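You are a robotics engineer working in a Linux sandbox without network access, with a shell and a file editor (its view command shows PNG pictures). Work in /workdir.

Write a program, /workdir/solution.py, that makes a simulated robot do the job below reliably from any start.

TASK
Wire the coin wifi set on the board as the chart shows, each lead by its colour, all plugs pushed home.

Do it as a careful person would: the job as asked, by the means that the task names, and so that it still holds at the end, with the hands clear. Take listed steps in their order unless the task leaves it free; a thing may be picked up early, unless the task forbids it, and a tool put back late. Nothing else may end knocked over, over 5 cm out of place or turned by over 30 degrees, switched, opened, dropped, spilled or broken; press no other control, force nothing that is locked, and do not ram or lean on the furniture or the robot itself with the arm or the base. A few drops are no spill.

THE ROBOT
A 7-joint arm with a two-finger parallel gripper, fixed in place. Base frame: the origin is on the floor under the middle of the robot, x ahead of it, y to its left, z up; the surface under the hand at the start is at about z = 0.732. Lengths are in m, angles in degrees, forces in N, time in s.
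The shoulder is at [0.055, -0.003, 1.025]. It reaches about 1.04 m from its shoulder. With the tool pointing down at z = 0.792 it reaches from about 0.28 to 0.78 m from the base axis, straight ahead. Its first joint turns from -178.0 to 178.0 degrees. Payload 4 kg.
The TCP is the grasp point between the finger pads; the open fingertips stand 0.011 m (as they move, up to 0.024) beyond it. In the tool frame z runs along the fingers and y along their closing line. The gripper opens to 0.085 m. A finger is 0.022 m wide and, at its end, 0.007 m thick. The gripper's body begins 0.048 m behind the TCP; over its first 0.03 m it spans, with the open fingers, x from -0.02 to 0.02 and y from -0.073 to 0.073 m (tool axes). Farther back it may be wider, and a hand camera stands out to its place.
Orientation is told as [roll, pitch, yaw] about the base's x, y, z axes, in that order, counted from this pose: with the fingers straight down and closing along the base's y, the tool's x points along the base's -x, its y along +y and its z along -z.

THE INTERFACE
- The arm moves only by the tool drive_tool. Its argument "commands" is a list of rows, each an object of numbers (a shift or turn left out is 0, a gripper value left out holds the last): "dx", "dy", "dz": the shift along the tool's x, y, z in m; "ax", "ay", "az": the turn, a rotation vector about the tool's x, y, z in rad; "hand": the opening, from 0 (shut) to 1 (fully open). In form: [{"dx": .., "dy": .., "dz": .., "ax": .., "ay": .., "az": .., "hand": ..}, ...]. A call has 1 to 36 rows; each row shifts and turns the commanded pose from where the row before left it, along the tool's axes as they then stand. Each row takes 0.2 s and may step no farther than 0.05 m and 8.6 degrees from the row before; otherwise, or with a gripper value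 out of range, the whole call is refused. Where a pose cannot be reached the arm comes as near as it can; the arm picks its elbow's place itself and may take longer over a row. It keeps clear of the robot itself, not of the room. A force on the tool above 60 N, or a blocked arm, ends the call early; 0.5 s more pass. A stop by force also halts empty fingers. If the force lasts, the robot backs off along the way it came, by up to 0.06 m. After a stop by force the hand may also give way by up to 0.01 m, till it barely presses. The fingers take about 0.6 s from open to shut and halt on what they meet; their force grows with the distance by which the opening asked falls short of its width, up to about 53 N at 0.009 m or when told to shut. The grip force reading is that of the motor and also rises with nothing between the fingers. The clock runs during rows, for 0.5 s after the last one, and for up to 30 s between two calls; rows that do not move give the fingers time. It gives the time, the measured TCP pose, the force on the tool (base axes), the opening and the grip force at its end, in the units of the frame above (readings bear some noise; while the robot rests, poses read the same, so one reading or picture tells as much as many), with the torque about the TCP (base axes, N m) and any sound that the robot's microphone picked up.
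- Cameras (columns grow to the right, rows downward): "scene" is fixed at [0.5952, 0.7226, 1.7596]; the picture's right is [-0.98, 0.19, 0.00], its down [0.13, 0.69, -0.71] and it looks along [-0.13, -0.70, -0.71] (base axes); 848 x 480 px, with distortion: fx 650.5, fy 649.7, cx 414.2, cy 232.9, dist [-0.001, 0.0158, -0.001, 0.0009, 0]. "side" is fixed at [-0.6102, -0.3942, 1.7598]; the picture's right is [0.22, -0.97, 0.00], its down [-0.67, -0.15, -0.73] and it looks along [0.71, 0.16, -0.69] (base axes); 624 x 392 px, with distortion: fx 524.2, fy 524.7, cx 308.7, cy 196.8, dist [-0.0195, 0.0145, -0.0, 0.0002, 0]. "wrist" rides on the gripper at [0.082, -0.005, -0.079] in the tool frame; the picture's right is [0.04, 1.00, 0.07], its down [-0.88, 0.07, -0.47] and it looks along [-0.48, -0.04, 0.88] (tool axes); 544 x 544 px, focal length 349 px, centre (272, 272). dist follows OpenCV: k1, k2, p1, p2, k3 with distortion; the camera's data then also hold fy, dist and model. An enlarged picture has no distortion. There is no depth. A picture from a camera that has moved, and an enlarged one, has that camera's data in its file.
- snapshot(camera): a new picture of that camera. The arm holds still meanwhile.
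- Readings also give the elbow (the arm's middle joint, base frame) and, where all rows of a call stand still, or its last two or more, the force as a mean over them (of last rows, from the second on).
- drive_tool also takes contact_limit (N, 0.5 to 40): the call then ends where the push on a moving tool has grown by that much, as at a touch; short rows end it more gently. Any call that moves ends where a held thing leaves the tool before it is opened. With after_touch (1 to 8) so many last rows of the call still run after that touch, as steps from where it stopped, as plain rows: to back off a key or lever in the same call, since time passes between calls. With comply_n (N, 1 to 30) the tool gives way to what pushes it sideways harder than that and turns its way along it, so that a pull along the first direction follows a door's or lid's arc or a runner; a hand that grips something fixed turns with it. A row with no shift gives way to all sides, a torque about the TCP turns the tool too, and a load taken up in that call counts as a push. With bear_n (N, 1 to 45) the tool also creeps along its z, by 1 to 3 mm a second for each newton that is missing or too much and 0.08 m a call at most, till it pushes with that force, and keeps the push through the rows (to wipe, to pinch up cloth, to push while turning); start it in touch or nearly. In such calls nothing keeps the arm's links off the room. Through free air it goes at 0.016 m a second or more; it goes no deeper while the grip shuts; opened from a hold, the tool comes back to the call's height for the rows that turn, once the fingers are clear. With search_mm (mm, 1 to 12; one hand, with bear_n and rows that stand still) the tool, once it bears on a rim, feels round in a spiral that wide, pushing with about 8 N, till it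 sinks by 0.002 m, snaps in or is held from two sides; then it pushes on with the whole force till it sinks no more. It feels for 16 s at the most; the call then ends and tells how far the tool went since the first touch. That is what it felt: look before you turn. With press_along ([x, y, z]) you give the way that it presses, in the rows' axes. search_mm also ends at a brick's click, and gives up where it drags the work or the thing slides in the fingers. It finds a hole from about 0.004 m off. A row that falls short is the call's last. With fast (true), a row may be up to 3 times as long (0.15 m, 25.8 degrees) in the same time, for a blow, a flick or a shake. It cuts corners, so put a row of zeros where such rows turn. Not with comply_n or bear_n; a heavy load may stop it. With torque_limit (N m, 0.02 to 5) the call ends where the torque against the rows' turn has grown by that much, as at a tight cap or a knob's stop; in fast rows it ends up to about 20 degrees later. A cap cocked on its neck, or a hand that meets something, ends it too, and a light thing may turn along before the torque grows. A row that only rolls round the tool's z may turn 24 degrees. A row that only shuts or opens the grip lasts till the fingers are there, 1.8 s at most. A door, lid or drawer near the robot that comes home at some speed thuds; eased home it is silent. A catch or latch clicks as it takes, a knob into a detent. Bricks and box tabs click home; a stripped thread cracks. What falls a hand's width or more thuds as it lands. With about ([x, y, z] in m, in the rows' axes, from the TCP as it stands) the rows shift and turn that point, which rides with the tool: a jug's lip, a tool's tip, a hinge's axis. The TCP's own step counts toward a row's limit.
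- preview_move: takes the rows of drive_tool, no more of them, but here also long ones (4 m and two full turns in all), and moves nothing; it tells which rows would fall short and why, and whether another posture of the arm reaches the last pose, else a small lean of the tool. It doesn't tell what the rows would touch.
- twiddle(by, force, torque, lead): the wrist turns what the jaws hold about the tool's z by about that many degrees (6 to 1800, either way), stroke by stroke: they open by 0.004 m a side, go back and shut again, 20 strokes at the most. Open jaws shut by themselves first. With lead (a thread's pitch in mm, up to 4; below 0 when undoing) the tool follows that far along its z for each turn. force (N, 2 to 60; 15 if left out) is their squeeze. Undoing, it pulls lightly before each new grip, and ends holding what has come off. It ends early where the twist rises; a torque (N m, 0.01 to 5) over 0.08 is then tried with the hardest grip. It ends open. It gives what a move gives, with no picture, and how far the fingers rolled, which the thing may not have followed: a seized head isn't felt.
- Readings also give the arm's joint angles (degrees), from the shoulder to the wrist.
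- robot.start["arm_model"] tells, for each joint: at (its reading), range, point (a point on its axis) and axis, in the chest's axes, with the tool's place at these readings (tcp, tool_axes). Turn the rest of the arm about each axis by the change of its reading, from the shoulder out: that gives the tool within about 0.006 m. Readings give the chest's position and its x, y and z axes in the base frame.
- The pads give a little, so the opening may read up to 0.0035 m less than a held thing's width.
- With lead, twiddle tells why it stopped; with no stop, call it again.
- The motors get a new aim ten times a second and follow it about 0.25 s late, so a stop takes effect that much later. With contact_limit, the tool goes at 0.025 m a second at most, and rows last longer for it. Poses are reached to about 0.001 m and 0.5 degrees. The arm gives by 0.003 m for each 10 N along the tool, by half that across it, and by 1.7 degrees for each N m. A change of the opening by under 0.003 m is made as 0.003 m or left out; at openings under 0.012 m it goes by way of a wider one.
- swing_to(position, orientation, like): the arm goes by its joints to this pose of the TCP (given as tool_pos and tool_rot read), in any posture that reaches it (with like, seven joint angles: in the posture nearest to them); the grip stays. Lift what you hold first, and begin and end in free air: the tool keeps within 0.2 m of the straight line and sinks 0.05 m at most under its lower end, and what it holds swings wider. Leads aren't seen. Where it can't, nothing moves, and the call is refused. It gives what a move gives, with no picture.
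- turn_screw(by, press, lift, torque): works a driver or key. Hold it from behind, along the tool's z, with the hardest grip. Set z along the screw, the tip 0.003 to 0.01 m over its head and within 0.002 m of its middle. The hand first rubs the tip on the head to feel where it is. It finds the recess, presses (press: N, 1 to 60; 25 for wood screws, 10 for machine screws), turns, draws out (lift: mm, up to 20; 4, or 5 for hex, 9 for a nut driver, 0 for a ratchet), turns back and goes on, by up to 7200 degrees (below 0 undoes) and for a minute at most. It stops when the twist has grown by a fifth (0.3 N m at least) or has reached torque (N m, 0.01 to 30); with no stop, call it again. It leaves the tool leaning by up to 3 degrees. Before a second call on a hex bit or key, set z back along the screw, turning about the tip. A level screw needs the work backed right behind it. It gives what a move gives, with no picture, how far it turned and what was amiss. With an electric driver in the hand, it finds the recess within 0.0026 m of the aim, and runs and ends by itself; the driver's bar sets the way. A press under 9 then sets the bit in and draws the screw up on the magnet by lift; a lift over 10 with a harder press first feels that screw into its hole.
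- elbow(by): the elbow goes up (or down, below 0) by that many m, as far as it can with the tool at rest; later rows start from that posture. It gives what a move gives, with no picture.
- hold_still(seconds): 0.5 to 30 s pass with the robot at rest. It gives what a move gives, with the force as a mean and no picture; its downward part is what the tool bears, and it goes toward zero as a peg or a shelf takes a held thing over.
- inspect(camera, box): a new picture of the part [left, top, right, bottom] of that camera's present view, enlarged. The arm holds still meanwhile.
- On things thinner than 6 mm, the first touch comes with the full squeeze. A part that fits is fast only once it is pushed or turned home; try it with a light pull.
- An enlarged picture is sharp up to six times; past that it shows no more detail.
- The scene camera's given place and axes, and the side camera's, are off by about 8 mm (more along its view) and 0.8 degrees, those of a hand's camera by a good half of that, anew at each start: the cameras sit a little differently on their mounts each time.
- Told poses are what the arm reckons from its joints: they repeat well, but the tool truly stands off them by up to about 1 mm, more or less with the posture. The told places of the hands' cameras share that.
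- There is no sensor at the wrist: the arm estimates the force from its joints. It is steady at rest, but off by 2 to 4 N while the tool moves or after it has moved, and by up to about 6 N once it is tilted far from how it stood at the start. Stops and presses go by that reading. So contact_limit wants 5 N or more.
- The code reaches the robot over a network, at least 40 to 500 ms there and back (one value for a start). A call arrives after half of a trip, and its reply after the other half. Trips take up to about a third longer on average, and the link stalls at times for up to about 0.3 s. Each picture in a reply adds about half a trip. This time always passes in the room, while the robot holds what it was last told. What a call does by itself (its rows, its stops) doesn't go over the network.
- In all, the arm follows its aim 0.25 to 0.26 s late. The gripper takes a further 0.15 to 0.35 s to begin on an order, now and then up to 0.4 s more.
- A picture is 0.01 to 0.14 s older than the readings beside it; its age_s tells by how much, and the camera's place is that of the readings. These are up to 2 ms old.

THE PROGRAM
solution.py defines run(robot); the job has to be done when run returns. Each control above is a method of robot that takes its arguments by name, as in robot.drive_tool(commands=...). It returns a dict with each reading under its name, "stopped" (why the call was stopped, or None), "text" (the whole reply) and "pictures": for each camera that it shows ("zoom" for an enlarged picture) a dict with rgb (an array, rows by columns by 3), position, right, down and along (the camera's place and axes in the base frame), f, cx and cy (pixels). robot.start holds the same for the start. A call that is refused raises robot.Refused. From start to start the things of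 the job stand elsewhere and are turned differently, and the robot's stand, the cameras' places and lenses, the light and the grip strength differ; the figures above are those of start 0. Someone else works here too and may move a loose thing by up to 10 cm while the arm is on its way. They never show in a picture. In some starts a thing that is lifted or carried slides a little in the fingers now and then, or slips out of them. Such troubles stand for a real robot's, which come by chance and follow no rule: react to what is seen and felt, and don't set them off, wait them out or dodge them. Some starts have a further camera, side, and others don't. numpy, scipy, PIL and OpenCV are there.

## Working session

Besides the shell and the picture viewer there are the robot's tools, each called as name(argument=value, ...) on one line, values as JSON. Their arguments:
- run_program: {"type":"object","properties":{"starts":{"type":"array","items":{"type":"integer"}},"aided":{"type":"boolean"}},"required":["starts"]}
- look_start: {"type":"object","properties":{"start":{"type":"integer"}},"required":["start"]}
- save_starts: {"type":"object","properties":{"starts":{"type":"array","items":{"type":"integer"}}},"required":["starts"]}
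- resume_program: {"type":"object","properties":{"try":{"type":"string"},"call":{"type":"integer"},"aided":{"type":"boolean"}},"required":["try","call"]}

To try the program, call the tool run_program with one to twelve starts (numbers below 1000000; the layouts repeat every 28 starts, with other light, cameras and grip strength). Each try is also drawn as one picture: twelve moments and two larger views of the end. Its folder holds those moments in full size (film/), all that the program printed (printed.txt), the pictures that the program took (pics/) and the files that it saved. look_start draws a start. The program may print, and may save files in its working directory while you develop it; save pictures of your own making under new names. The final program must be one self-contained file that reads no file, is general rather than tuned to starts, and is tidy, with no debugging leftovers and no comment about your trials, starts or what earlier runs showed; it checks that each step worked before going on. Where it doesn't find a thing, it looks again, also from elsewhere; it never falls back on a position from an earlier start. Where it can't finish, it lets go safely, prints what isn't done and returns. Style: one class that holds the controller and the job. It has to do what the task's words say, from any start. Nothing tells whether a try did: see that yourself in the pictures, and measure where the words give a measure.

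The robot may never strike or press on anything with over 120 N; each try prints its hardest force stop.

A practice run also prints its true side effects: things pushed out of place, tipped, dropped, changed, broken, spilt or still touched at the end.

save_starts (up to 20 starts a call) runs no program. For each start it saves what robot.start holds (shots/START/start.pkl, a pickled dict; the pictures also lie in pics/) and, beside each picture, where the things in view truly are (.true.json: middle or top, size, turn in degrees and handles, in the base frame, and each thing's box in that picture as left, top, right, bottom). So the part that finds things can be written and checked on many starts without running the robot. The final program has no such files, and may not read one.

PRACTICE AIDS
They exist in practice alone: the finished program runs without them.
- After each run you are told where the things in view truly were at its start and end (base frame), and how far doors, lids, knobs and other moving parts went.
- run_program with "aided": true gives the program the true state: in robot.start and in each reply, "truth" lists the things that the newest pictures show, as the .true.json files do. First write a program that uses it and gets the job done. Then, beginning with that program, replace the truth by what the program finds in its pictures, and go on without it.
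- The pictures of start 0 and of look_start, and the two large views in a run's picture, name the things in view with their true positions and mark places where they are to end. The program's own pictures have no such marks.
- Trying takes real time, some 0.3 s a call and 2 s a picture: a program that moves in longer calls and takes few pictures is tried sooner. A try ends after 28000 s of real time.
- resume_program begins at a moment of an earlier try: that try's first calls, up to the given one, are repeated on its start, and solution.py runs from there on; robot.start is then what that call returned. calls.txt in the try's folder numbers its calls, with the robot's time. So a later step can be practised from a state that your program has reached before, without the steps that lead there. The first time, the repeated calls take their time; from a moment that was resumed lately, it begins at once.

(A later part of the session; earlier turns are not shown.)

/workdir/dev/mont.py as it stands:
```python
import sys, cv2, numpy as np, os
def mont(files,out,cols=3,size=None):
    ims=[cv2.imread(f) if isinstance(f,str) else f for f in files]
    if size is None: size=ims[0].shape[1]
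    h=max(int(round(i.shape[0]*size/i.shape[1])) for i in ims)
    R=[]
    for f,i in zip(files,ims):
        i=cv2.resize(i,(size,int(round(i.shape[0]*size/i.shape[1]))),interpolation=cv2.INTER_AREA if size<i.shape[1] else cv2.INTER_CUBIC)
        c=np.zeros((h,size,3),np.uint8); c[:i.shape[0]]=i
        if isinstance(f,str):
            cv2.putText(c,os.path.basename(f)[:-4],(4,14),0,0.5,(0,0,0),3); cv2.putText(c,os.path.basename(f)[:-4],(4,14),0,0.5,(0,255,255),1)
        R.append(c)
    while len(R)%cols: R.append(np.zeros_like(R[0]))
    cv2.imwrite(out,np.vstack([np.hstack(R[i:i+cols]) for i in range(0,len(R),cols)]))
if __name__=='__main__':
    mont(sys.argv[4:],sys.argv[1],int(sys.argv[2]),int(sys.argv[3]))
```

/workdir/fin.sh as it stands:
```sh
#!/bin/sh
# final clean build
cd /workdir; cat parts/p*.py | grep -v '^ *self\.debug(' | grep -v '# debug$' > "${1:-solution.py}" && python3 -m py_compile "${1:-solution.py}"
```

run_program(starts=[142,137,144,145,146,147,148,149,150])

```text
start 142: the program ran to its end; ended at 1658 s after 1101 calls; force stops 0; side effects: none; picture: runs/026_start142/film.png
truly, at the start (base frame, m): blue lead middle [0.555, -0.255, 0.731]; blue plug middle [0.668, -0.062, 0.735], turned -27.0 degrees; blue plug middle [0.423, -0.438, 0.735], turned 144.0 degrees; red lead middle [0.638, -0.207, 0.732]; red plug middle [0.676, -0.091, 0.734], turned -16.0 degrees; red plug middle [0.564, -0.312, 0.734], turned 138.0 degrees; yellow lead middle [0.41, -0.455, 0.733]; yellow plug middle [0.538, -0.341, 0.735], turned -70.0 degrees; yellow plug middle [0.331, -0.609, 0.735], turned 159.0 degrees; orange lead middle [0.526, -0.172, 0.731]; orange plug middle [0.633, -0.022, 0.734], turned -37.0 degrees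; orange plug middle [0.405, -0.312, 0.734], turned 144.0 degrees; white lead middle [0.293, -0.529, 0.731]; white plug middle [0.331, -0.403, 0.733], turned -17.0 degrees; white plug middle [0.251, -0.647, 0.733], turned 138.0 degrees; green lead middle [0.57, -0.11, 0.735]
truly, at the end (base frame, m): blue lead middle [0.758, -0.265, 0.844]; blue plug middle [0.628, -0.337, 0.776], turned 54.0 degrees; blue plug middle [0.805, -0.128, 0.778], turned 51.0 degrees; red lead middle [0.778, -0.21, 0.833]; red plug middle [0.767, -0.176, 0.78], turned 58.0 degrees; red plug middle [0.726, -0.234, 0.789], turned 123.0 degrees; yellow lead middle [0.483, -0.566, 0.851]; yellow plug middle [0.393, -0.633, 0.782], turned 52.0 degrees; yellow plug middle [0.514, -0.481, 0.776], turned 51.0 degrees; orange lead middle [0.655, -0.414, 0.841]; orange plug middle [0.677, -0.296, 0.789], turned 57.0 degrees; orange plug middle [0.564, -0.493, 0.778], turned 71.0 degrees; white lead middle [0.704, -0.325, 0.838]; white plug middle [0.702, -0.265, 0.79], turned 52.0 degrees; white plug middle [0.657, -0.375, 0.779], turned 53.0 degrees; green lead middle [0.603, -0.418, 0.823]
seated 14

start 137: the program ran to its end; ended at 1588 s after 1064 calls; force stops 0; side effects: none; picture: runs/026_start137/film.png
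truly, at the start (base frame, m): blue lead middle [0.339, -0.49, 0.741]; blue plug middle [0.518, -0.353, 0.744], turned -62.0 degrees; blue plug middle [0.152, -0.61, 0.744], turned 101.0 degrees; red lead middle [0.487, -0.272, 0.741]; red plug middle [0.604, -0.235, 0.743], turned -93.0 degrees; red plug middle [0.414, -0.365, 0.743], turned 148.0 degrees; yellow lead middle [0.25, -0.602, 0.741]; yellow plug middle [0.379, -0.487, 0.744], turned -47.0 degrees; yellow plug middle [0.103, -0.664, 0.744], turned 74.0 degrees; orange lead middle [0.456, -0.259, 0.741]; orange plug middle [0.591, -0.133, 0.743], turned -47.0 degrees; orange plug middle [0.32, -0.385, 0.743], turned 133.0 degrees; white lead middle [0.146, -0.525, 0.741]; white plug middle [0.226, -0.432, 0.742], turned -77.0 degrees; white plug middle [0.085, -0.639, 0.742], turned 152.0 degrees; green lead middle [0.447, -0.225, 0.741]
truly, at the end (base frame, m): blue lead middle [0.631, -0.423, 0.836]; blue plug middle [0.694, -0.295, 0.787], turned 43.0 degrees; blue plug middle [0.485, -0.472, 0.785], turned 42.0 degrees; red lead middle [0.655, -0.366, 0.844]; red plug middle [0.599, -0.386, 0.798], turned 73.0 degrees; red plug middle [0.649, -0.336, 0.789], turned 47.0 degrees; yellow lead middle [0.299, -0.664, 0.854]; yellow plug middle [0.204, -0.724, 0.791], turned -138.0 degrees; yellow plug middle [0.349, -0.595, 0.785], turned 42.0 degrees; orange lead middle [0.497, -0.536, 0.842]; orange plug middle [0.395, -0.615, 0.787], turned -136.0 degrees; orange plug middle [0.541, -0.439, 0.798], turned 65.0 degrees; white lead middle [0.558, -0.473, 0.837]; white plug middle [0.57, -0.413, 0.799], turned 42.0 degrees; white plug middle [0.507, -0.513, 0.789], turned -139.0 degrees; green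 lead middle [0.444, -0.538, 0.84]
seated 14

start 144: the program ran to its end; ended at 1775 s after 1114 calls; force stops 0; side effects: none; picture: runs/026_start144/film.png
truly, at the start (base frame, m): blue lead middle [0.309, -0.526, 0.731]; blue plug middle [0.484, -0.405, 0.734], turned -22.0 degrees; blue plug middle [0.148, -0.668, 0.734], turned 142.0 degrees; red lead middle [0.452, -0.32, 0.733]; red plug middle [0.577, -0.285, 0.734], turned -78.0 degrees; red plug middle [0.336, -0.372, 0.733], turned 109.0 degrees; yellow lead middle [0.236, -0.547, 0.732]; yellow plug middle [0.403, -0.493, 0.734], turned -66.0 degrees; yellow plug middle [0.087, -0.635, 0.734], turned 124.0 degrees; orange lead middle [0.443, -0.353, 0.731]; orange plug middle [0.581, -0.23, 0.733], turned -48.0 degrees; orange plug middle [0.305, -0.476, 0.733], turned 132.0 degrees; white lead middle [0.12, -0.569, 0.731]; white plug middle [0.226, -0.495, 0.732], turned -48.0 degrees; white plug middle [0.008, -0.632, 0.732], turned 120.0 degrees; green lead middle [0.454, -0.27, 0.731]
truly, at the end (base frame, m): blue lead middle [0.579, -0.506, 0.852]; blue plug middle [0.659, -0.387, 0.777], turned 41.0 degrees; blue plug middle [0.441, -0.553, 0.775], turned 40.0 degrees; red lead middle [0.609, -0.463, 0.842]; red plug middle [0.613, -0.425, 0.779], turned 13.0 degrees; red plug middle [0.559, -0.474, 0.788], turned 68.0 degrees; yellow lead middle [0.251, -0.747, 0.848]; yellow plug middle [0.148, -0.79, 0.781], turned 39.0 degrees; yellow plug middle [0.3, -0.668, 0.775], turned 39.0 degrees; orange lead middle [0.456, -0.624, 0.836]; orange plug middle [0.344, -0.691, 0.777], turned 104.0 degrees; orange plug middle [0.499, -0.523, 0.788], turned 59.0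 degrees; white lead middle [0.517, -0.56, 0.835]; white plug middle [0.529, -0.498, 0.788], turned 39.0 degrees; white plug middle [0.461, -0.596, 0.778], turned 41.0 degrees; green lead middle [0.374, -0.615, 0.819]
seated 14

start 145: the program ran to its end; ended at 1810 s after 1152 calls; force stops 0; side effects: none; picture: runs/026_start145/film.png
truly, at the start (base frame, m): blue lead middle [0.368, -0.464, 0.739]; blue plug middle [0.501, -0.285, 0.742], turned -26.0 degrees; blue plug middle [0.207, -0.624, 0.74], turned 132.0 degrees; red lead middle [0.51, -0.343, 0.74]; red plug middle [0.617, -0.33, 0.741], turned -44.0 degrees; red plug middle [0.386, -0.366, 0.74], turned 106.0 degrees; yellow lead middle [0.153, -0.621, 0.739]; yellow plug middle [0.256, -0.477, 0.74], turned -36.0 degrees; yellow plug middle [0.046, -0.763, 0.74], turned 140.0 degrees; orange lead middle [0.425, -0.32, 0.737]; orange plug middle [0.595, -0.256, 0.74], turned -75.0 degrees; orange plug middle [0.27, -0.413, 0.74], turned 124.0 degrees; white lead middle [0.102, -0.611, 0.737]; white plug middle [0.204, -0.535, 0.739], turned -42.0 degrees; white plug middle [-0.019, -0.654, 0.738], turned 105.0 degrees; green lead middle [0.444, -0.263, 0.738]
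truly, at the end (base frame, m): blue lead middle [0.595, -0.474, 0.861]; blue plug middle [0.454, -0.515, 0.783], turned 38.0 degrees; blue plug middle [0.677, -0.356, 0.785], turned 38.0 degrees; red lead middle [0.616, -0.445, 0.826]; red plug middle [0.575, -0.439, 0.796], turned 34.0 degrees; red plug middle [0.627, -0.394, 0.787], turned 97.0 degrees; yellow lead middle [0.26, -0.7, 0.855]; yellow plug middle [0.307, -0.628, 0.784], turned 38.0 degrees; yellow plug middle [0.152, -0.745, 0.789], turned 37.0 degrees; orange lead middle [0.46, -0.586, 0.845]; orange plug middle [0.353, -0.653, 0.785], turned -171.0 degrees; orange plug middle [0.51, -0.489, 0.796], turned 70.0 degrees; white lead middle [0.532, -0.53, 0.84]; white plug middle [0.543, -0.464, 0.797], turned 38.0 degrees; white plug middle [0.474, -0.56, 0.786], turned 37.0 degrees; green lead middle [0.408, -0.579, 0.816]
seated 14

start 146: the program ran to its end; ended at 2706 s after 1877 calls; force stops 0; side effects: none; picture: runs/026_start146/film.png
truly, at the start (base frame, m): blue lead middle [0.375, -0.368, 0.733]; blue plug middle [0.549, -0.222, 0.736], turned -50.0 degrees; blue plug middle [0.2, -0.513, 0.736], turned 129.0 degrees; red lead middle [0.473, -0.108, 0.733]; red plug middle [0.593, -0.057, 0.736], turned -69.0 degrees; red plug middle [0.376, -0.189, 0.736], turned 146.0 degrees; yellow lead middle [0.25, -0.496, 0.733]; yellow plug middle [0.383, -0.381, 0.736], turned -45.0 degrees; yellow plug middle [0.106, -0.597, 0.736], turned 134.0 degrees; orange lead middle [0.495, -0.181, 0.733]; orange plug middle [0.659, -0.095, 0.736], turned -69.0 degrees; orange plug middle [0.318, -0.223, 0.736], turned 82.0 degrees; white lead middle [0.123, -0.448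, 0.733]; white plug middle [0.237, -0.417, 0.735], turned -98.0 degrees; white plug middle [0.094, -0.541, 0.734], turned -162.0 degrees; green lead middle [0.39, -0.093, 0.733]
truly, at the end (base frame, m): blue lead middle [0.65, -0.271, 0.844]; blue plug middle [0.709, -0.146, 0.782], turned 46.0 degrees; blue plug middle [0.508, -0.331, 0.78], turned 47.0 degrees; red lead middle [0.644, -0.247, 0.816]; red plug middle [0.618, -0.241, 0.794], turned -58.0 degrees; red plug middle [0.663, -0.191, 0.784], turned 51.0 degrees; yellow lead middle [0.327, -0.541, 0.86]; yellow plug middle [0.237, -0.598, 0.786], turned 45.0 degrees; yellow plug middle [0.376, -0.463, 0.78], turned 46.0 degrees; orange lead middle [0.521, -0.403, 0.855]; orange plug middle [0.426, -0.482, 0.782], turned 100.0 degrees; orange plug middle [0.559, -0.3, 0.794], turned 40.0 degrees; white lead middle [0.582, -0.333, 0.844]; white plug middle [0.589, -0.27, 0.794], turned 45.0 degrees; white plug middle [0.534, -0.374, 0.783], turned 46.0 degrees; green lead middle [0.445, -0.396, 0.847]
seated 14

start 147: the program ran to its end; ended at 1782 s after 1134 calls; force stops 0; side effects: none; picture: runs/026_start147/film.png
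truly, at the start (base frame, m): blue lead middle [0.521, -0.045, 0.728]; blue plug middle [0.475, 0.155, 0.731], turned 34.0 degrees; blue plug middle [0.477, -0.26, 0.731], turned 167.0 degrees; red lead middle [0.504, 0.117, 0.728]; red plug middle [0.523, 0.246, 0.73], turned -8.0 degrees; red plug middle [0.486, -0.013, 0.73], turned 172.0 degrees; yellow lead middle [0.479, -0.328, 0.73]; yellow plug middle [0.536, -0.166, 0.731], turned -12.0 degrees; yellow plug middle [0.37, -0.462, 0.731], turned 123.0 degrees; orange lead middle [0.438, 0.086, 0.728]; orange plug middle [0.454, 0.27, 0.73], turned -5.0 degrees; orange plug middle [0.422, -0.099, 0.73], turned 175.0 degrees; white lead middle [0.456, -0.299, 0.73]; white plug middle [0.431, -0.171, 0.729], turned 11.0 degrees; white plug middle [0.479, -0.426, 0.73], turned -170.0 degrees; green lead middle [0.344, 0.146, 0.724]
truly, at the end (base frame, m): blue lead middle [0.673, 0.059, 0.849]; blue plug middle [0.604, -0.065, 0.773], turned 84.0 degrees; blue plug middle [0.648, 0.205, 0.775], turned 84.0 degrees; red lead middle [0.665, 0.108, 0.841]; red plug middle [0.641, 0.144, 0.776], turned 54.0 degrees; red plug middle [0.635, 0.073, 0.786], turned 79.0 degrees; yellow lead middle [0.596, -0.331, 0.845]; yellow plug middle [0.555, -0.44, 0.779], turned 84.0 degrees; yellow plug middle [0.581, -0.247, 0.773], turned 84.0 degrees; orange lead middle [0.654, -0.102, 0.84]; orange plug middle [0.63, -0.233, 0.774], turned 160.0 degrees; orange plug middle [0.625, -0.005, 0.786], turned 111.0 degrees; white lead middle [0.663, -0.022, 0.836]; white plug middle [0.63, 0.035, 0.786], turned 84.0 degrees; white plug middle [0.649, -0.083, 0.776], turned 85.0 degrees; green lead middle [0.62, -0.142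, 0.814]
seated 14

start 148: the program ran to its end; ended at 1891 s after 1203 calls; force stops 0; side effects: none; picture: runs/026_start148/film.png
truly, at the start (base frame, m): blue lead middle [0.538, -0.142, 0.732]; blue plug middle [0.574, 0.081, 0.735], turned -9.0 degrees; blue plug middle [0.531, -0.368, 0.735], turned -178.0 degrees; red lead middle [0.531, 0.134, 0.732]; red plug middle [0.6, 0.245, 0.734], turned -18.0 degrees; red plug middle [0.481, 0.015, 0.734], turned 164.0 degrees; yellow lead middle [0.425, -0.278, 0.732]; yellow plug middle [0.471, -0.114, 0.735], turned -10.0 degrees; yellow plug middle [0.439, -0.43, 0.735], turned -137.0 degrees; orange lead middle [0.449, 0.074, 0.731]; orange plug middle [0.478, 0.252, 0.734], turned -18.0 degrees; orange plug middle [0.484, -0.089, 0.734], turned -141.0 degrees; white lead middle [0.486, -0.287, 0.732]; white plug middle [0.504, -0.171, 0.734], turned 10.0 degrees; white plug middle [0.437, -0.395, 0.733], turned 128.0 degrees; green lead middle [0.44, 0.116, 0.734]
truly, at the end (base frame, m): blue lead middle [0.691, 0.088, 0.845]; blue plug middle [0.656, 0.222, 0.78], turned 84.0 degrees; blue plug middle [0.617, -0.048, 0.779], turned 84.0 degrees; red lead middle [0.677, 0.144, 0.83]; red plug middle [0.646, 0.092, 0.792], turned -142.0 degrees; red plug middle [0.649, 0.158, 0.782], turned 92.0 degrees; yellow lead middle [0.621, -0.318, 0.845]; yellow plug middle [0.575, -0.426, 0.784], turned 85.0 degrees; yellow plug middle [0.597, -0.233, 0.778], turned 84.0 degrees; orange lead middle [0.683, -0.098, 0.839]; orange plug middle [0.637, 0.008, 0.792], turned 81.0 degrees; orange plug middle [0.648, -0.217, 0.78], turned 120.0 degrees; white lead middle [0.676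, 0.006, 0.838]; white plug middle [0.642, 0.05, 0.792], turned 86.0 degrees; white plug middle [0.665, -0.065, 0.782], turned 84.0 degrees; green lead middle [0.633, -0.128, 0.827]
seated 14

start 149: the program ran to its end; ended at 1556 s after 1050 calls; force stops 0; side effects: none; picture: runs/026_start149/film.png
truly, at the start (base frame, m): blue lead middle [0.354, -0.442, 0.742]; blue plug middle [0.529, -0.298, 0.745], turned -51.0 degrees; blue plug middle [0.182, -0.59, 0.745], turned 130.0 degrees; red lead middle [0.531, -0.262, 0.742]; red plug middle [0.639, -0.188, 0.745], turned -55.0 degrees; red plug middle [0.424, -0.337, 0.745], turned 125.0 degrees; yellow lead middle [0.218, -0.494, 0.742]; yellow plug middle [0.34, -0.369, 0.745], turned -64.0 degrees; yellow plug middle [0.098, -0.621, 0.745], turned 122.0 degrees; orange lead middle [0.44, -0.359, 0.744]; orange plug middle [0.533, -0.202, 0.745], turned -38.0 degrees; orange plug middle [0.319, -0.497, 0.745], turned 130.0 degrees; white lead middle [0.148, -0.525, 0.742]; white plug middle [0.208, -0.423, 0.744], turned -17.0 degrees; white plug middle [0.042, -0.587, 0.743], turned 98.0 degrees; green lead middle [0.521, -0.167, 0.742]
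truly, at the end (base frame, m): blue lead middle [0.633, -0.394, 0.859]; blue plug middle [0.494, -0.432, 0.787], turned 37.0 degrees; blue plug middle [0.717, -0.273, 0.789], turned 38.0 degrees; red lead middle [0.658, -0.353, 0.856]; red plug middle [0.668, -0.31, 0.791], turned 18.0 degrees; red plug middle [0.614, -0.356, 0.8], turned 12.0 degrees; yellow lead middle [0.3, -0.614, 0.857]; yellow plug middle [0.348, -0.544, 0.787], turned 38.0 degrees; yellow plug middle [0.193, -0.66, 0.793], turned 37.0 degrees; orange lead middle [0.496, -0.504, 0.862]; orange plug middle [0.551, -0.405, 0.8], turned 1.0 degrees; orange plug middle [0.393, -0.568, 0.789], turned 123.0 degrees; white lead middle [0.569, -0.437, 0.851]; white plug middle [0.583, -0.38, 0.8], turned 38.0 degrees; white plug middle [0.513, -0.476, 0.79], turned 38.0 degrees; green lead middle [0.447, -0.5, 0.842]
seated 14

start 150: the program ran to its end; ended at 2089 s after 1301 calls; force stops 0; side effects: none; picture: runs/026_start150/film.png
truly, at the start (base frame, m): blue lead middle [0.574, 0.104, 0.741]; blue plug middle [0.561, 0.316, 0.744], turned 24.0 degrees; blue plug middle [0.605, -0.11, 0.744], turned -170.0 degrees; red lead middle [0.599, 0.273, 0.741]; red plug middle [0.574, 0.402, 0.744], turned 11.0 degrees; red plug middle [0.624, 0.144, 0.744], turned -169.0 degrees; yellow lead middle [0.65, -0.148, 0.741]; yellow plug middle [0.643, 0.029, 0.744], turned -5.0 degrees; yellow plug middle [0.697, -0.316, 0.744], turned -159.0 degrees; orange lead middle [0.465, 0.163, 0.741]; orange plug middle [0.407, 0.328, 0.744], turned 35.0 degrees; orange plug middle [0.438, -0.014, 0.744], turned 162.0 degrees; white lead middle [0.562, -0.154, 0.741]; white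 plug middle [0.525, -0.03, 0.743], turned 0.0 degrees; white plug middle [0.604, -0.273, 0.742], turned 175.0 degrees; green lead middle [0.496, 0.252, 0.742]
truly, at the end (base frame, m): blue lead middle [0.689, 0.286, 0.868]; blue plug middle [0.632, 0.411, 0.788], turned 101.0 degrees; blue plug middle [0.673, 0.14, 0.787], turned 102.0 degrees; red lead middle [0.674, 0.325, 0.859]; red plug middle [0.644, 0.349, 0.79], turned 112.0 degrees; red plug middle [0.66, 0.282, 0.8], turned 66.0 degrees; yellow lead middle [0.752, -0.117, 0.848]; yellow plug middle [0.74, -0.233, 0.792], turned 101.0 degrees; yellow plug middle [0.706, -0.042, 0.787], turned 101.0 degrees; orange lead middle [0.744, 0.107, 0.862]; orange plug middle [0.675, 0.202, 0.8], turned 76.0 degrees; orange plug middle [0.749, -0.012, 0.788], turned 133.0 degrees; white lead middle [0.717, 0.2, 0.849]; white plug middle [0.667, 0.243, 0.801], turned 101.0 degrees; white plug middle [0.723, 0.136, 0.79], turned 100.0 degrees; green lead middle [0.714, 0.065, 0.825]
seated 14
```

```bash
cd /workdir && ./sm 026; grep -h calib runs/026_*/log.txt; ./fin.sh
```

```text
137: WH WH RE re:reach@296 RE OR OR GR GR PU PU YE YE BL bl:awk@966 BL check 1064 t1587 END 14 wall 1761 cpu 95
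142: WH wh:awk@177 WH RE RE OR OR GR GR PU PU YE YE BL bl:awk@982 BL check 1101 t1657 END 14 wall 1853 cpu 120
144: tug@123 tug@125 wh:caught@130 WH WH RE RE OR OR GR GR PU PU YE YE BL tug@993 bl:slip@996 BL2 check 1114 t1774 END 14 wall 1942 cpu 80
145: WH WH3 RE RE OR OR GR2 GR PU PU YE YE BL bl:awk@1039 BL check 1152 t1809 END 14 wall 2032 cpu 88
146: WH WH2 RE re:awk@331 RE OR OR GR2 gr:awk@680 gr:noin@747 GR7 PU pu:reach@995 pu:reach@1034 pu:reach@1071 pu:reach@1119 pu:awk@1173 pu:awk@1219 pu:awk@1274 YE ye:awk@1393 YE BL bl:awk@1570 BL pu:awk@1689 pu:reach@1728 pu:awk@1775 PU check 1877 t2706 END 14 wall 2907 cpu 187
147: WH WH RE RE OR OR GR GR PU PU YE YE BL bl:awk@1024 BL check 1134 t1782 END 14 wall 1976 cpu 94
148: WH WH RE RE OR OR GR GR7 PU PU YE ye:noin@877 ye:awk@924 YE BL bl:awk@1098 BL check 1203 t1890 END 14 wall 2088 cpu 101
149: WH WH RE RE OR OR GR GR PU PU YE YE BL bl:awk@947 BL check 1050 t1556 END 14 wall 1795 cpu 95
150: WH WH re:awk@261 re:awk@325 RE RE OR OR GR GR PU PU ye:awk@952 YE YE BL2 BL check 1301 t2088 END 14 wall 2197 cpu 91
67 t64 calib 0.14 [0.04, -0.28, -0.2] [-2.   1.1 -2.2] [0.09, -0.25, -0.12, 0.15, 0.24]
68 t63 calib 0.15 [0.32, 0.21, 0.05] [-1.5  2.2 -4. ] [0.21, -0.12, -0.16, 0.32, 0.02]
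67 t73 calib 0.15 [0.11, 0.28, -0.33] [ -0.3  -0.4 -10.2] [0.02, -0.03, -0.02, 0.02, -0.05]
67 t72 calib 0.16 [-0.39, 0.06, 0.04] [-0.2 -3.2  4.4] [-0.05, 0.08, 0.04, -0.04, -0.02]
66 t63 calib 0.16 [-0.87, 0.4, 0.18] [ 3.1  6.7 -3.7] [0.05, -0.01, -0.02, 0.03, 0.03]
66 t77 calib 0.15 [-0.1, 0.07, -0.0] [-1.  -2.7 -6.4] [0.04, -0.02, 0.0, 0.03, -0.09]
68 t78 calib 0.16 [0.64, 0.07, -0.09] [-2.8  2.4 -1.6] [0.05, -0.0, -0.01, -0.01, 0.0]
67 t59 calib 0.14 [-0.07, 0.12, -0.14] [-0.1  3.2  5.5] [-0.01, 0.06, -0.03, 0.0, -0.01]
66 t85 calib 0.16 [0.27, 0.17, -0.11] [ 0.6  1.5 -0.5] [-0.07, 0.07, -0.08, -0.05, 0.0]
```

```bash
cd /workdir && ./lg 026_start146 900 1280 200; ./lg 026_start146 1640 1840 200; ./lg 026_start137 260 300
```

```text
900 survey 5 purple jack [379.6 -275.1 6.4] yaw -23 pitch 5 score 1.00 | purple jack [47 -255.1 6.2] yaw -157 pitch 4 score 0.99 | purple jack [183.1 -200.7 2.5] yaw 15 pitch -1 score 0.63
909 measure purple jack [378.1 -274.8 5.3] yaw -24 pitch -0 roll 8 fit 0.81 
910 plan controller COIN 44 cost 1.64 slant 54 clutter 0.0 open 19 room -0.9 rolls [109.8 25.9] swerve 25 n 60 cam B yz 0.14
918 pre 0.91 [0.2 -0.1 0 ] twist 0
925 grip w 9.7 gap 10.1 dp [0.6 -0.3 2.4] [-0.5 -0.1 2.5]
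932 elbow [-106.5, 71.9, -62.7, 128.5, -15.6, -31.9, 85.4] [-95.0, 57.2, -41.3, 128.7, 20.0, -32.2, 39.5]
933 hand 0.40 w 9.7 [-0.1 0.1 -0.2] [0 -0.1 -0 ] [-95 57 -41 129 20 -32 40.] [1 -0.2 0.8]
948 heard drive_tool snap
948 wiggle 25
955 press 1.2:0 3.0:4 4.0:8 4.9:11 7.9:10 8.5:14 8.7:17 9.9:20 10.3:25 10.4:30 13.5:30 13.6:33 top [-0.1 -0.2 -0.2 0.8] end [-0.2 1.1 -0.4 2.4] -1
958 SEATED purple
971 survey 3 purple jack [304.8 -81.6 6 ] yaw -0 pitch 4 score 1.00 | purple jack [263.5 -80.7 6 ] yaw 176 pitch 1 score 0.61 | purple jack [217.3 -84.1 7.1] yaw -176 pitch 11 score 0.59
980 measure purple jack [304 -81.6 5.5] yaw 1 pitch -1 roll 3 fit 0.85 
980 plan coin PULSE 0 NONE best 9.0
995 SETBACK purple the lead is out of reach
1009 survey 3 purple jack [306.1 -81.6 7.2] yaw 0 pitch 4 score 1.00 | purple jack [261.6 -78.9 6.9] yaw 170 pitch 2 score 0.61 | purple jack [222.6 -84.6 6.1] yaw -172 pitch 6 score 0.59
1018 measure purple jack [303.7 -81.5 6.1] yaw 1 pitch -0 roll -10 fit 0.80 
1018 plan coin PULSE 0 NONE best 9.0
1034 SETBACK purple the lead is out of reach
1047 survey 3 purple jack [305.5 -81.6 7.3] yaw 1 pitch 6 score 1.00 | purple jack [264.3 -82.3 7 ] yaw -179 pitch 1 score 0.61 | purple jack [219.5 -84.5 6.4] yaw -176 pitch 6 score 0.58
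1056 measure purple jack [303.9 -81.7 5.5] yaw 1 pitch -1 roll 4 fit 0.84 
1056 plan coin PULSE 0 NONE best 9.0
1071 SETBACK purple the lead is out of reach
1085 survey 3 purple jack [306 -81.5 7.1] yaw 0 pitch 4 score 1.00 | purple jack [266.9 -85.2 6.4] yaw -171 pitch -0 score 0.62 | purple jack [226 -84.7 5.1] yaw -172 pitch 2 score 0.58
1094 measure purple jack [304.1 -81.5 5.9] yaw 1 pitch -1 roll -7 fit 0.83 
1103 measure purple jack [303.9 -81.5 5.6] yaw 1 pitch -0 roll 3 fit 0.78 
1103 plan coin PULSE 0 NONE best 9.0
1119 SETBACK purple the lead is out of reach
1132 survey 3 purple jack [305.4 -81.5 7.3] yaw 1 pitch 6 score 0.99 | purple jack [261.7 -81.1 6.6] yaw 177 pitch 0 score 0.61 | purple jack [229 -85.2 5.8] yaw -171 pitch -0 score 0.58
1141 measure purple jack [302 -81.6 5.9] yaw 1 pitch 0 roll 1 fit 0.60 
1150 measure purple jack [303.9 -81.6 5.5] yaw 1 pitch -1 roll 2 fit 0.76 
1150 plan coin PULSE 0 NONE best 9.0
1168 rake [303.7 -77.5 7.9] [0.7 1 2.2]
1169 raked [304.1 -80.5 8.7] [2.7 0.1 7.5]
1170 raked [304.1 -122.5 6.9] [2 -0.8 0.8]
1171 raked [303.8 -122.9 36.3] [0.9 0 0.6]
1173 SETBACK purple its plug did not lie so that it could be taken
1187 survey 3 purple jack [305.6 -85.3 7.5] yaw 5 pitch 7 score 0.99 | purple jack [269.9 -91.3 7.3] yaw -168 pitch 1 score 0.61 | purple jack [234.7 -91.5 7 ] yaw -169 pitch 3 score 0.61
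1196 measure purple jack [304.2 -85.7 5.8] yaw 5 pitch -1 roll -6 fit 0.88 
1196 plan coin PULSE 0 NONE best 9.0
1214 rake [303.9 -81.1 8.4] [1.5 -0.7 0.3]
1215 raked [303.9 -85.9 9.3] [2.8 -1.2 4.7]
1216 raked [304.1 -126.2 7.8] [1.7 -0.2 1.9]
1217 raked [303.9 -127.1 37.3] [0 0.6 1 ]
1219 SETBACK purple its plug did not lie so that it could be taken
1232 survey 3 purple jack [306.5 -89 7.8] yaw 4 pitch 4 score 0.99 | purple jack [266.3 -89.6 7 ] yaw 177 pitch 0 score 0.61 | purple jack [220.8 -91 7.1] yaw 180 pitch 5 score 0.61
1241 measure purple jack [214.5 -89.6 8 ] yaw 175 pitch 7 roll -0 fit 0.17 
1250 measure purple jack [304.9 -89.4 5.6] yaw 3 pitch -1 roll 2 fit 0.85 
1259 measure purple jack [304.9 -89.4 5.8] yaw 3 pitch -1 roll -5 fit 0.84 
1259 plan coin PULSE 0 NONE best 9.0
1268 pinch cost 2.2 w 0.0 [278.9 -90.8 6.4] span 0.026 goal [-30.1 -210 5.1] -77 1.0
1274 SETBACK purple its plug did not lie so that it could be taken
1643 press 0.9:2 1.2:6 2.2:9 3.1:12 6.1:10 6.1:14 6.3:18 7.7:18 7.8:22 8.2:26 13.9:22 13.8:24 top [-0.3 -0.2 -1.8 1.3] end [-0.4 0.7 -1.6 0.4] 2
1646 SEATED blue
1659 survey 3 purple jack [306.9 -84.6 7 ] yaw -1 pitch 5 score 0.99 | purple jack [262.8 -81.1 3.6] yaw 171 pitch -1 score 0.61 | purple jack [235.9 -88.5 2.4] yaw -169 pitch -1 score 0.61
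1668 measure purple jack [305.1 -84.5 5.2] yaw 0 pitch 1 roll -5 fit 0.85 
1668 plan coin PULSE 0 NONE best 9.0
1684 rake [305.1 -79.4 7.6] [1.7 0.2 1.4]
1685 raked [305.1 -83.5 8.7] [4.1 -0.9 4.9]
1686 raked [304.7 -125.1 6.3] [1.5 -0.4 -0.5]
1687 raked [304.6 -125.1 35.9] [1.8 -0.6 0 ]
1689 SETBACK purple its plug did not lie so that it could be taken
1703 survey 3 purple jack [306.7 -88 7.7] yaw 2 pitch 4 score 1.00 | purple jack [210.9 -87.3 7.3] yaw -23 pitch -15 score 0.60 | purple jack [233.5 -90.9 4.4] yaw -160 pitch 5 score 0.59
1712 measure purple jack [305.2 -88.4 5.4] yaw 2 pitch 0 roll 3 fit 0.86 
1712 plan coin PULSE 0 NONE best 9.0
1728 SETBACK purple the lead is out of reach
1742 survey 3 purple jack [307 -88.1 7.8] yaw 2 pitch 5 score 0.99 | purple jack [208 -86.7 8.9] yaw -24 pitch -14 score 0.59 | purple jack [248.4 -92.1 4.8] yaw -173 pitch -5 score 0.59
1751 measure purple jack [305.3 -88.3 5.5] yaw 2 pitch 1 roll -3 fit 0.86 
1751 plan coin PULSE 0 NONE best 9.0
1770 pinch cost 4.3 w 1.7 [178.9 -76.2 16.2] span 0.127 goal [113.8 -210 5.1] -33 0.7
1775 SETBACK purple its plug did not lie so that it could be taken
1788 survey 3 purple jack [185.7 -189.5 7.3] yaw 8 pitch 3 score 1.00 | purple jack [136.3 -196.9 5.7] yaw -142 pitch 3 score 0.62 | purple jack [73.1 -170.8 8.3] yaw 158 pitch 14 score 0.61
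1797 measure purple jack [184.9 -190.1 5.1] yaw 8 pitch 0 roll -1 fit 0.86 
1798 plan coin PULSE 84 cost 0.20 slant 51 clutter 0.0 open 19 room 0.8 rolls [116.4 45.4] swerve 25 n 31 cam B yz -0.01
1808 pre 0.92 [0.4 0.1 0 ] twist 0
1815 grip w 9.7 gap 10.1 dp [-0.2 -0.7 0.2] [2.3 0 2.9]
1820 hand 0.56 w 9.7 [0 0.1 -0.1] [0 0.1 0 ] [-124 65 -59 108 14 8 64.] [2.9 -1.6 -0.3]
1832 heard drive_tool snap
1837 press 1.0:1 3.0:5 3.8:9 5.2:9 7.7:11 7.8:15 8.8:19 9.6:22 11.6:23 13.6:24 13.8:28 top [-0.5 -0.9 -3.1 -0.3] end [-0.6 0.6 -1.6 -2.5] -1
1840 SEATED purple
262 heard drive_tool snap
265 press 1.7:2 2.6:4 3.9:6 4.5:8 5.6:11 9.7:9 9.8:12 top [-0.3 -0.1 -0.9 -1.4] end [-0.3 0.1 -1.7 0.3] 3
268 SEATED red
281 survey 3 red barrel [-139 -79.5 15 ] yaw -58 pitch -38 score 0.94 | red barrel [-176.3 -37.7 60.4] yaw 140 pitch 32 score 0.52 | red barrel [-162.2 -49.8 47.1] yaw 136 pitch 40 score 0.4
290 measure red barrel [-139.6 -78.6 13.8] yaw -59 pitch -43 roll 3 fit 0.85 
290 plan supply 12VA 42 NONE best 3.0
296 SETBACK red the lead is out of reach
```

```bash
cd /workdir && ./lg 026_start146 680 880 230; echo; ./lg 026_start148 540 660 230; echo; ./lg 026_start148 790 880 230
```

```text
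680 SETBACK green its plug did not lie so that it could be taken
694 survey 3 green rj45 [-106.1 -149.5 10.7] yaw -153 pitch -3 score 0.99 | green rj45 [-61.5 -116.4 22.9] yaw 52 pitch 14 score 0.52 | green rj45 [-18.1 -94.4 29.2] yaw 33 pitch 9 score 0.48
703 measure green rj45 [-105.2 -148.9 11.1] yaw -154 pitch -9 roll -41 fit 0.90 
704 plan injector DATA 58 cost 1.38 slant 60 clutter 0.1 open 28 room 2.8 rolls [-76.1 -21.7] swerve -27 n 24 cam B yz -0.26
713 pre 0.92 [0.7 -0.1 0.1] twist 0
718 grip w 18.5 gap 19.0 dp [0.2 0 -3.5] [0.4 0.7 1.8]
722 hand 0.59 w 18.5 [0.1 -0.1 0.3] [0 -0.5 -0.3] [-5 58 36 134 -24 -48 -35.] [0.9 1.5 1.9]
731 wiggle 17
741 press 1.2:-0 1.6:4 1.8:7 1.8:12 1.8:17 2.2:5 2.2:10 2.3:15 2.3:20 2.3:25 2.1:30 top [0.7 -1.9 2.3 -4.8] end [0.3 0.3 3.1 -5.5] 2
747 SETBACK green the plug did not go in
760 survey 3 green rj45 [-13.1 -104.8 10.9] yaw -177 pitch 4 score 0.99 | green rj45 [46.4 -89.3 32.6] yaw -114 pitch -42 score 0.48 | green rj45 [15.9 -107.3 11.4] yaw -3 pitch 18 score 0.48
769 measure green rj45 [-13.3 -105 8.5] yaw -177 pitch -3 roll 87 fit 0.89 
770 plan injector DATA 10 cost 2.27 slant 48 clutter 0.2 open 25 room -0.8 rolls [-86.1 98.1] swerve 90 n 36 cam B yz -0.26
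777 pre 0.93 [-0.3 -0 -0.3] twist 0
784 grip w 12.0 gap 15.6 dp [0.1 0.1 0.9] [0.5 -0.6 -0.1]
789 hand 0.41 w 12.0 [0.2 0.4 -0.3] [-0 -0 0.6] [-89 69 -34 62 -12 76 118.] [0 -2.1 -0.5]
798 press -0.1:4 -0.2:8 -0.1:13 top [0.5 0.1 1.1 -1.3] end [-0.8 -0.1 -0.6 -1.1] 2
808 press 0.3:4 0.3:6 0.3:11 0.3:16 top [0.6 -0.4 0.4 -2.3] end [0.1 -0.1 1 -1.1] 2
819 press 0.1:2 0.1:6 0.1:12 top [0.1 -0.5 -0.4 -2.8] end [0.3 0.4 -0.3 -1 ] -0
830 press 0.2:3 0.1:7 0.1:11 top [-0 -0.4 -0.1 -1.6] end [-0.3 0.6 0.6 -0.8] 0
842 press 0.3:2 0.3:6 0.3:10 0.2:15 top [0.1 -0.1 -1.2 0.2] end [-0.1 0.5 0.2 -0.2] 2
854 press 0.3:3 0.3:7 0.3:12 0.3:16 top [-0.3 0.4 -1.1 2.8] end [-0.3 0.7 -0.5 0.5] 3
869 heard drive_tool snap
869 wiggle 17
875 press 1.4:0 2.5:4 3.1:7 4.1:11 7.0:10 7.0:14 7.6:19 8.6:23 8.6:28 14.2:21 14.2:24 top [1.3 -0.2 2.7 1.4] end [0.7 0.1 3.9 -0.3] -0
878 SEATED green

545 press -1.7:5 -1.7:9 top [0.4 -0.2 0.3 -1.3] end [-0.6 0.4 -0.3 -1.2] 2
556 press 0.0:4 0.0:9 -0.0:14 top [0.1 -0.3 -0.1 -0.7] end [-0.6 0.4 -1.4 -0.1] 1
566 press 0.0:4 0.0:9 -0.1:13 top [0.2 -0.3 -0.2 -2.2] end [-0 -0 0.9 -1.5] 2
577 press 0.2:4 0.2:8 0.3:13 top [0.1 0.2 -1.6 -1.4] end [-0.1 0.4 -1.1 -0.4] 2
588 press 0.1:5 0.1:9 0.1:13 top [0.4 0.4 0.3 -0.1] end [0.1 0.2 0.5 1.1] 2
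599 press 0.2:5 0.2:10 0.1:15 top [0.3 -0.4 -0.5 -0.5] end [-0.9 0.6 0.2 0.7] 0
611 wiggle 17
613 heard drive_tool snap
618 press 2.6:2 5.7:1 7.1:5 7.5:8 7.6:12 7.9:17 8.1:20 11.7:19 13.2:22 13.2:25 top [1.2 0.4 2.1 -0.5] end [0.7 0.6 3.1 2.3] 2
621 SEATED green
643 survey 5 purple jack [385.1 -274.5 6.7] yaw -44 pitch 5 score 0.99 | purple jack [72.4 -283.9 4.3] yaw -144 pitch 8 score 0.90 | purple jack [246.6 -203.3 6.1] yaw 157 pitch -2 score 0.62
652 measure purple jack [73.9 -282.7 5 ] yaw -144 pitch 0 roll 10 fit 0.80 
653 plan controller COIN 37 cost 0.99 slant 54 clutter 0.8 open 15 room -1.5 rolls [-37.7 33.6] swerve 25 n 43 cam B yz 0.17
660 pre 0.90 [0.5 -0.1 0 ] twist 0

791 grip w 14.7 gap 15.2 dp [-0.2 0.3 -0.6] [-0.9 -1.5 -2.8]
799 hand 0.70 w 14.7 [-0.1 0.7 -0.3] [-0 -0.7 -0 ] [-52 48 -22 125 21 -37 15.] [-0.3 -0.9 -0.7]
807 heard drive_tool snap
809 press 1.4:0 3.6:2 6.3:3 7.3:5 9.1:8 12.8:5 12.9:8 top [0 -0.3 0.7 -0.1] end [0.1 -0.1 0.5 -0.6] 3
812 SEATED yellow
825 survey 3 yellow rj45 [245.5 -140.8 16.9] yaw -118 pitch -8 score 0.97 | yellow rj45 [267.7 -97.7 34.9] yaw -79 pitch -32 score 0.45 | yellow rj45 [267.8 -70.8 53.4] yaw 78 pitch 38 score 0.45
834 measure yellow rj45 [245.5 -141 13.2] yaw -120 pitch -23 roll -9 fit 0.88 
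835 plan aerial LAN 44 cost 0.06 slant 45 clutter 0.0 open 24 room 8.7 rolls [7.3 34.4] swerve 0 n 24 cam B yz -0.15
842 pre 0.89 [0.3 -0.2 0.1] twist 0
849 grip w 14.7 gap 15.2 dp [-0.2 -0.4 -0.1] [1.1 1.7 -0.2]
853 hand 0.46 w 14.7 [0.1 0.4 0.4] [-0 0.2 -0 ] [-77 55 -36 97 -52 9 106.] [-0.7 -0.4 -0.8]
871 press 2.3:0 4.9:-0 7.9:-0 10.4:0 13.8:-0 15.9:3 15.8:7 15.9:12 15.8:15 15.8:20 top [-0 -0.7 -0.3 -2.1] end [0.1 1.8 0.4 0.9] -0
877 SETBACK yellow the plug did not go in
```

```bash
cd /workdir && ./lg 026_start148 500 545 230; ls runs/026_start148 | grep -E "^0(5|8)" | tr '\n' ' '; ls runs/026_start146 | grep -E "^(07|09|10|11)" | tr '\n' ' '; awk '$1>=975 && $1<=996' runs/026_start146/calls.txt; awk '$1>=975 && $1<=996' runs/026_start146/prev.txt | cut -c1-300; python3 dev/mont.py pics/a.png 4 400 runs/026_start148/05*_hand.jpg runs/026_start148/0853_hand.jpg runs/026_start148/0877*.jpg runs/026_start148/0878*.jpg runs/026_start146/07*_hand.jpg runs/026_start146/099*_setback.jpg
```

```text
509 survey 3 green rj45 [111.9 -91 20.1] yaw -82 pitch -28 score 0.93 | green rj45 [100.6 -46.1 54 ] yaw 107 pitch 40 score 0.52 | green rj45 [82.1 -31 69.4] yaw -73 pitch -34 score 0.50
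518 measure green rj45 [112.2 -89.8 19.4] yaw -81 pitch -36 roll -43 fit 0.81 
519 plan injector DATA 33 cost 1.28 slant 51 clutter 0.0 open 21 room 13.4 rolls [4.5 105.2] swerve 90 n 33 cam B yz 0.42
526 pre 0.86 [0.2 -0.3 -0.5] twist 0
531 grip w 12.1 gap 12.1 dp [0.2 0.1 0.2] [-1.2 -0.1 -0.6]
535 REACH row 1 [-44.5, 63.8, -15.5, 52.1, -22.5, 93.8, 111.3]
535 elbow [-55.5, 72.2, -53.2, 51.0, 8.2, 91.5, 93.8] [-44.5, 63.8, -15.5, 52.1, -22.5, 93.8, 111.3]
537 hand 0.33 w 12.1 [0.3 -0.7 -0.3] [0 -0 0.2] [-47 74 -18 44 -24 93 126.] [0.8 0.4 -1.6]
545 press -1.7:5 -1.7:9 top [0.4 -0.2 0.3 -1.3] end [-0.6 0.4 -0.3 -1.2] 2
0509_survey.jpg 0509_survey.pkz 0518_measure.jpg 0518_measure.pkz 0519_plan.pkz 0526_pre.jpg 0537_hand.jpg 0537_hand.pkz 0812_state.pkz 0813_seated.jpg 0825_survey.jpg 0825_survey.pkz 0834_measure.jpg 0834_measure.pkz 0835_plan.pkz 0842_pre.jpg 0853_hand.jpg 0853_hand.pkz 0877_state.pkz 0878_setback.jpg 0890_survey.jpg 0890_survey.pkz 0703_measure.jpg 0703_measure.pkz 0704_plan.pkz 0713_pre.jpg 0722_hand.jpg 0722_hand.pkz 0747_state.pkz 0748_setback.jpg 0760_survey.jpg 0760_survey.pkz 0769_measure.jpg 0769_measure.pkz 0770_plan.pkz 0777_pre.jpg 0789_hand.jpg 0789_hand.pkz 0900_survey.jpg 0900_survey.pkz 0909_measure.jpg 0909_measure.pkz 0910_plan.pkz 0918_pre.jpg 0933_hand.jpg 0933_hand.pkz 0958_state.pkz 0959_seated.jpg 0971_survey.jpg 0971_survey.pkz 0980_measure.jpg 0980_measure.pkz 0980_plan.pkz 0995_state.pkz 0996_setback.jpg 1009_survey.jpg 1009_survey.pkz 1018_measure.jpg 1018_measure.pkz 1018_plan.pkz 1034_state.pkz 1035_setback.jpg 1047_survey.jpg 1047_survey.pkz 1056_measure.jpg 1056_measure.pkz 1056_plan.pkz 1071_state.pkz 1072_setback.jpg 1085_survey.jpg 1085_survey.pkz 1094_measure.jpg 1094_measure.pkz 1103_measure.jpg 1103_measure.pkz 1103_plan.pkz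 1119_state.pkz 1120_setback.jpg 1132_survey.jpg 1132_survey.pkz 1141_measure.jpg 1141_measure.pkz 1150_measure.jpg 1150_measure.pkz 1150_plan.pkz 1173_state.pkz 1174_setback.jpg 1187_survey.jpg 1187_survey.pkz 1196_measure.jpg 1196_measure.pkz 1196_plan.pkz 975 1345.1 s preview_move
976 1347.5 s drive_tool
977 1347.6 s inspect
978 1347.9 s preview_move
979 1349.9 s drive_tool
980 1350.0 s inspect
981 1351.2 s preview_move
982 1352.6 s drive_tool
983 1352.7 s inspect
984 1353.0 s preview_move
985 1355.0 s drive_tool
986 1355.1 s inspect
987 1355.4 s preview_move
988 1357.9 s drive_tool
989 1358.0 s inspect
990 1359.5 s preview_move
991 1360.7 s drive_tool
992 1360.8 s preview_move
993 1363.9 s drive_tool
994 1369.7 s drive_tool
995 1377.8 s drive_tool
996 1377.9 s inspectawk: fatal: cannot open file `runs/026_start146/prev.txt' for reading: No such file or directory
[ WARN:0@0.012] global loadsave.cpp:275 findDecoder imread_('runs/026_start148/0877*.jpg'): can't open/read file: check file path/integrity
Traceback (most recent call last):
  File "/workdir/dev/mont.py", line 16, in <module>
    mont(sys.argv[4:],sys.argv[1],int(sys.argv[2]),int(sys.argv[3]))
    ~~~~^^^^^^^^^^^^^^^^^^^^^^^^^^^^^^^^^^^^^^^^^^^^^^^^^^^^^^^^^^^^
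  File "/workdir/dev/mont.py", line 5, in mont
    h=max(int(round(i.shape[0]*size/i.shape[1])) for i in ims)
  File "/workdir/dev/mont.py", line 5, in <genexpr>
    h=max(int(round(i.shape[0]*size/i.shape[1])) for i in ims)
                    ^^^^^^^
AttributeError: 'NoneType' object has no attribute 'shape'
```

```bash
cd /workdir && python3 dev/mont.py pics/a.png 4 420 runs/026_start148/0537_hand.jpg runs/026_start148/0853_hand.jpg runs/026_start148/0878*.jpg runs/026_start146/07*_hand.jpg runs/026_start146/0996_setback.jpg runs/026_start146/1275*.jpg; python3 dev/mont.py pics/b.png 1 1400 runs/026_start146/0980_measure.jpg runs/026_start146/1259_measure.jpg
```

```text
(no output)
```

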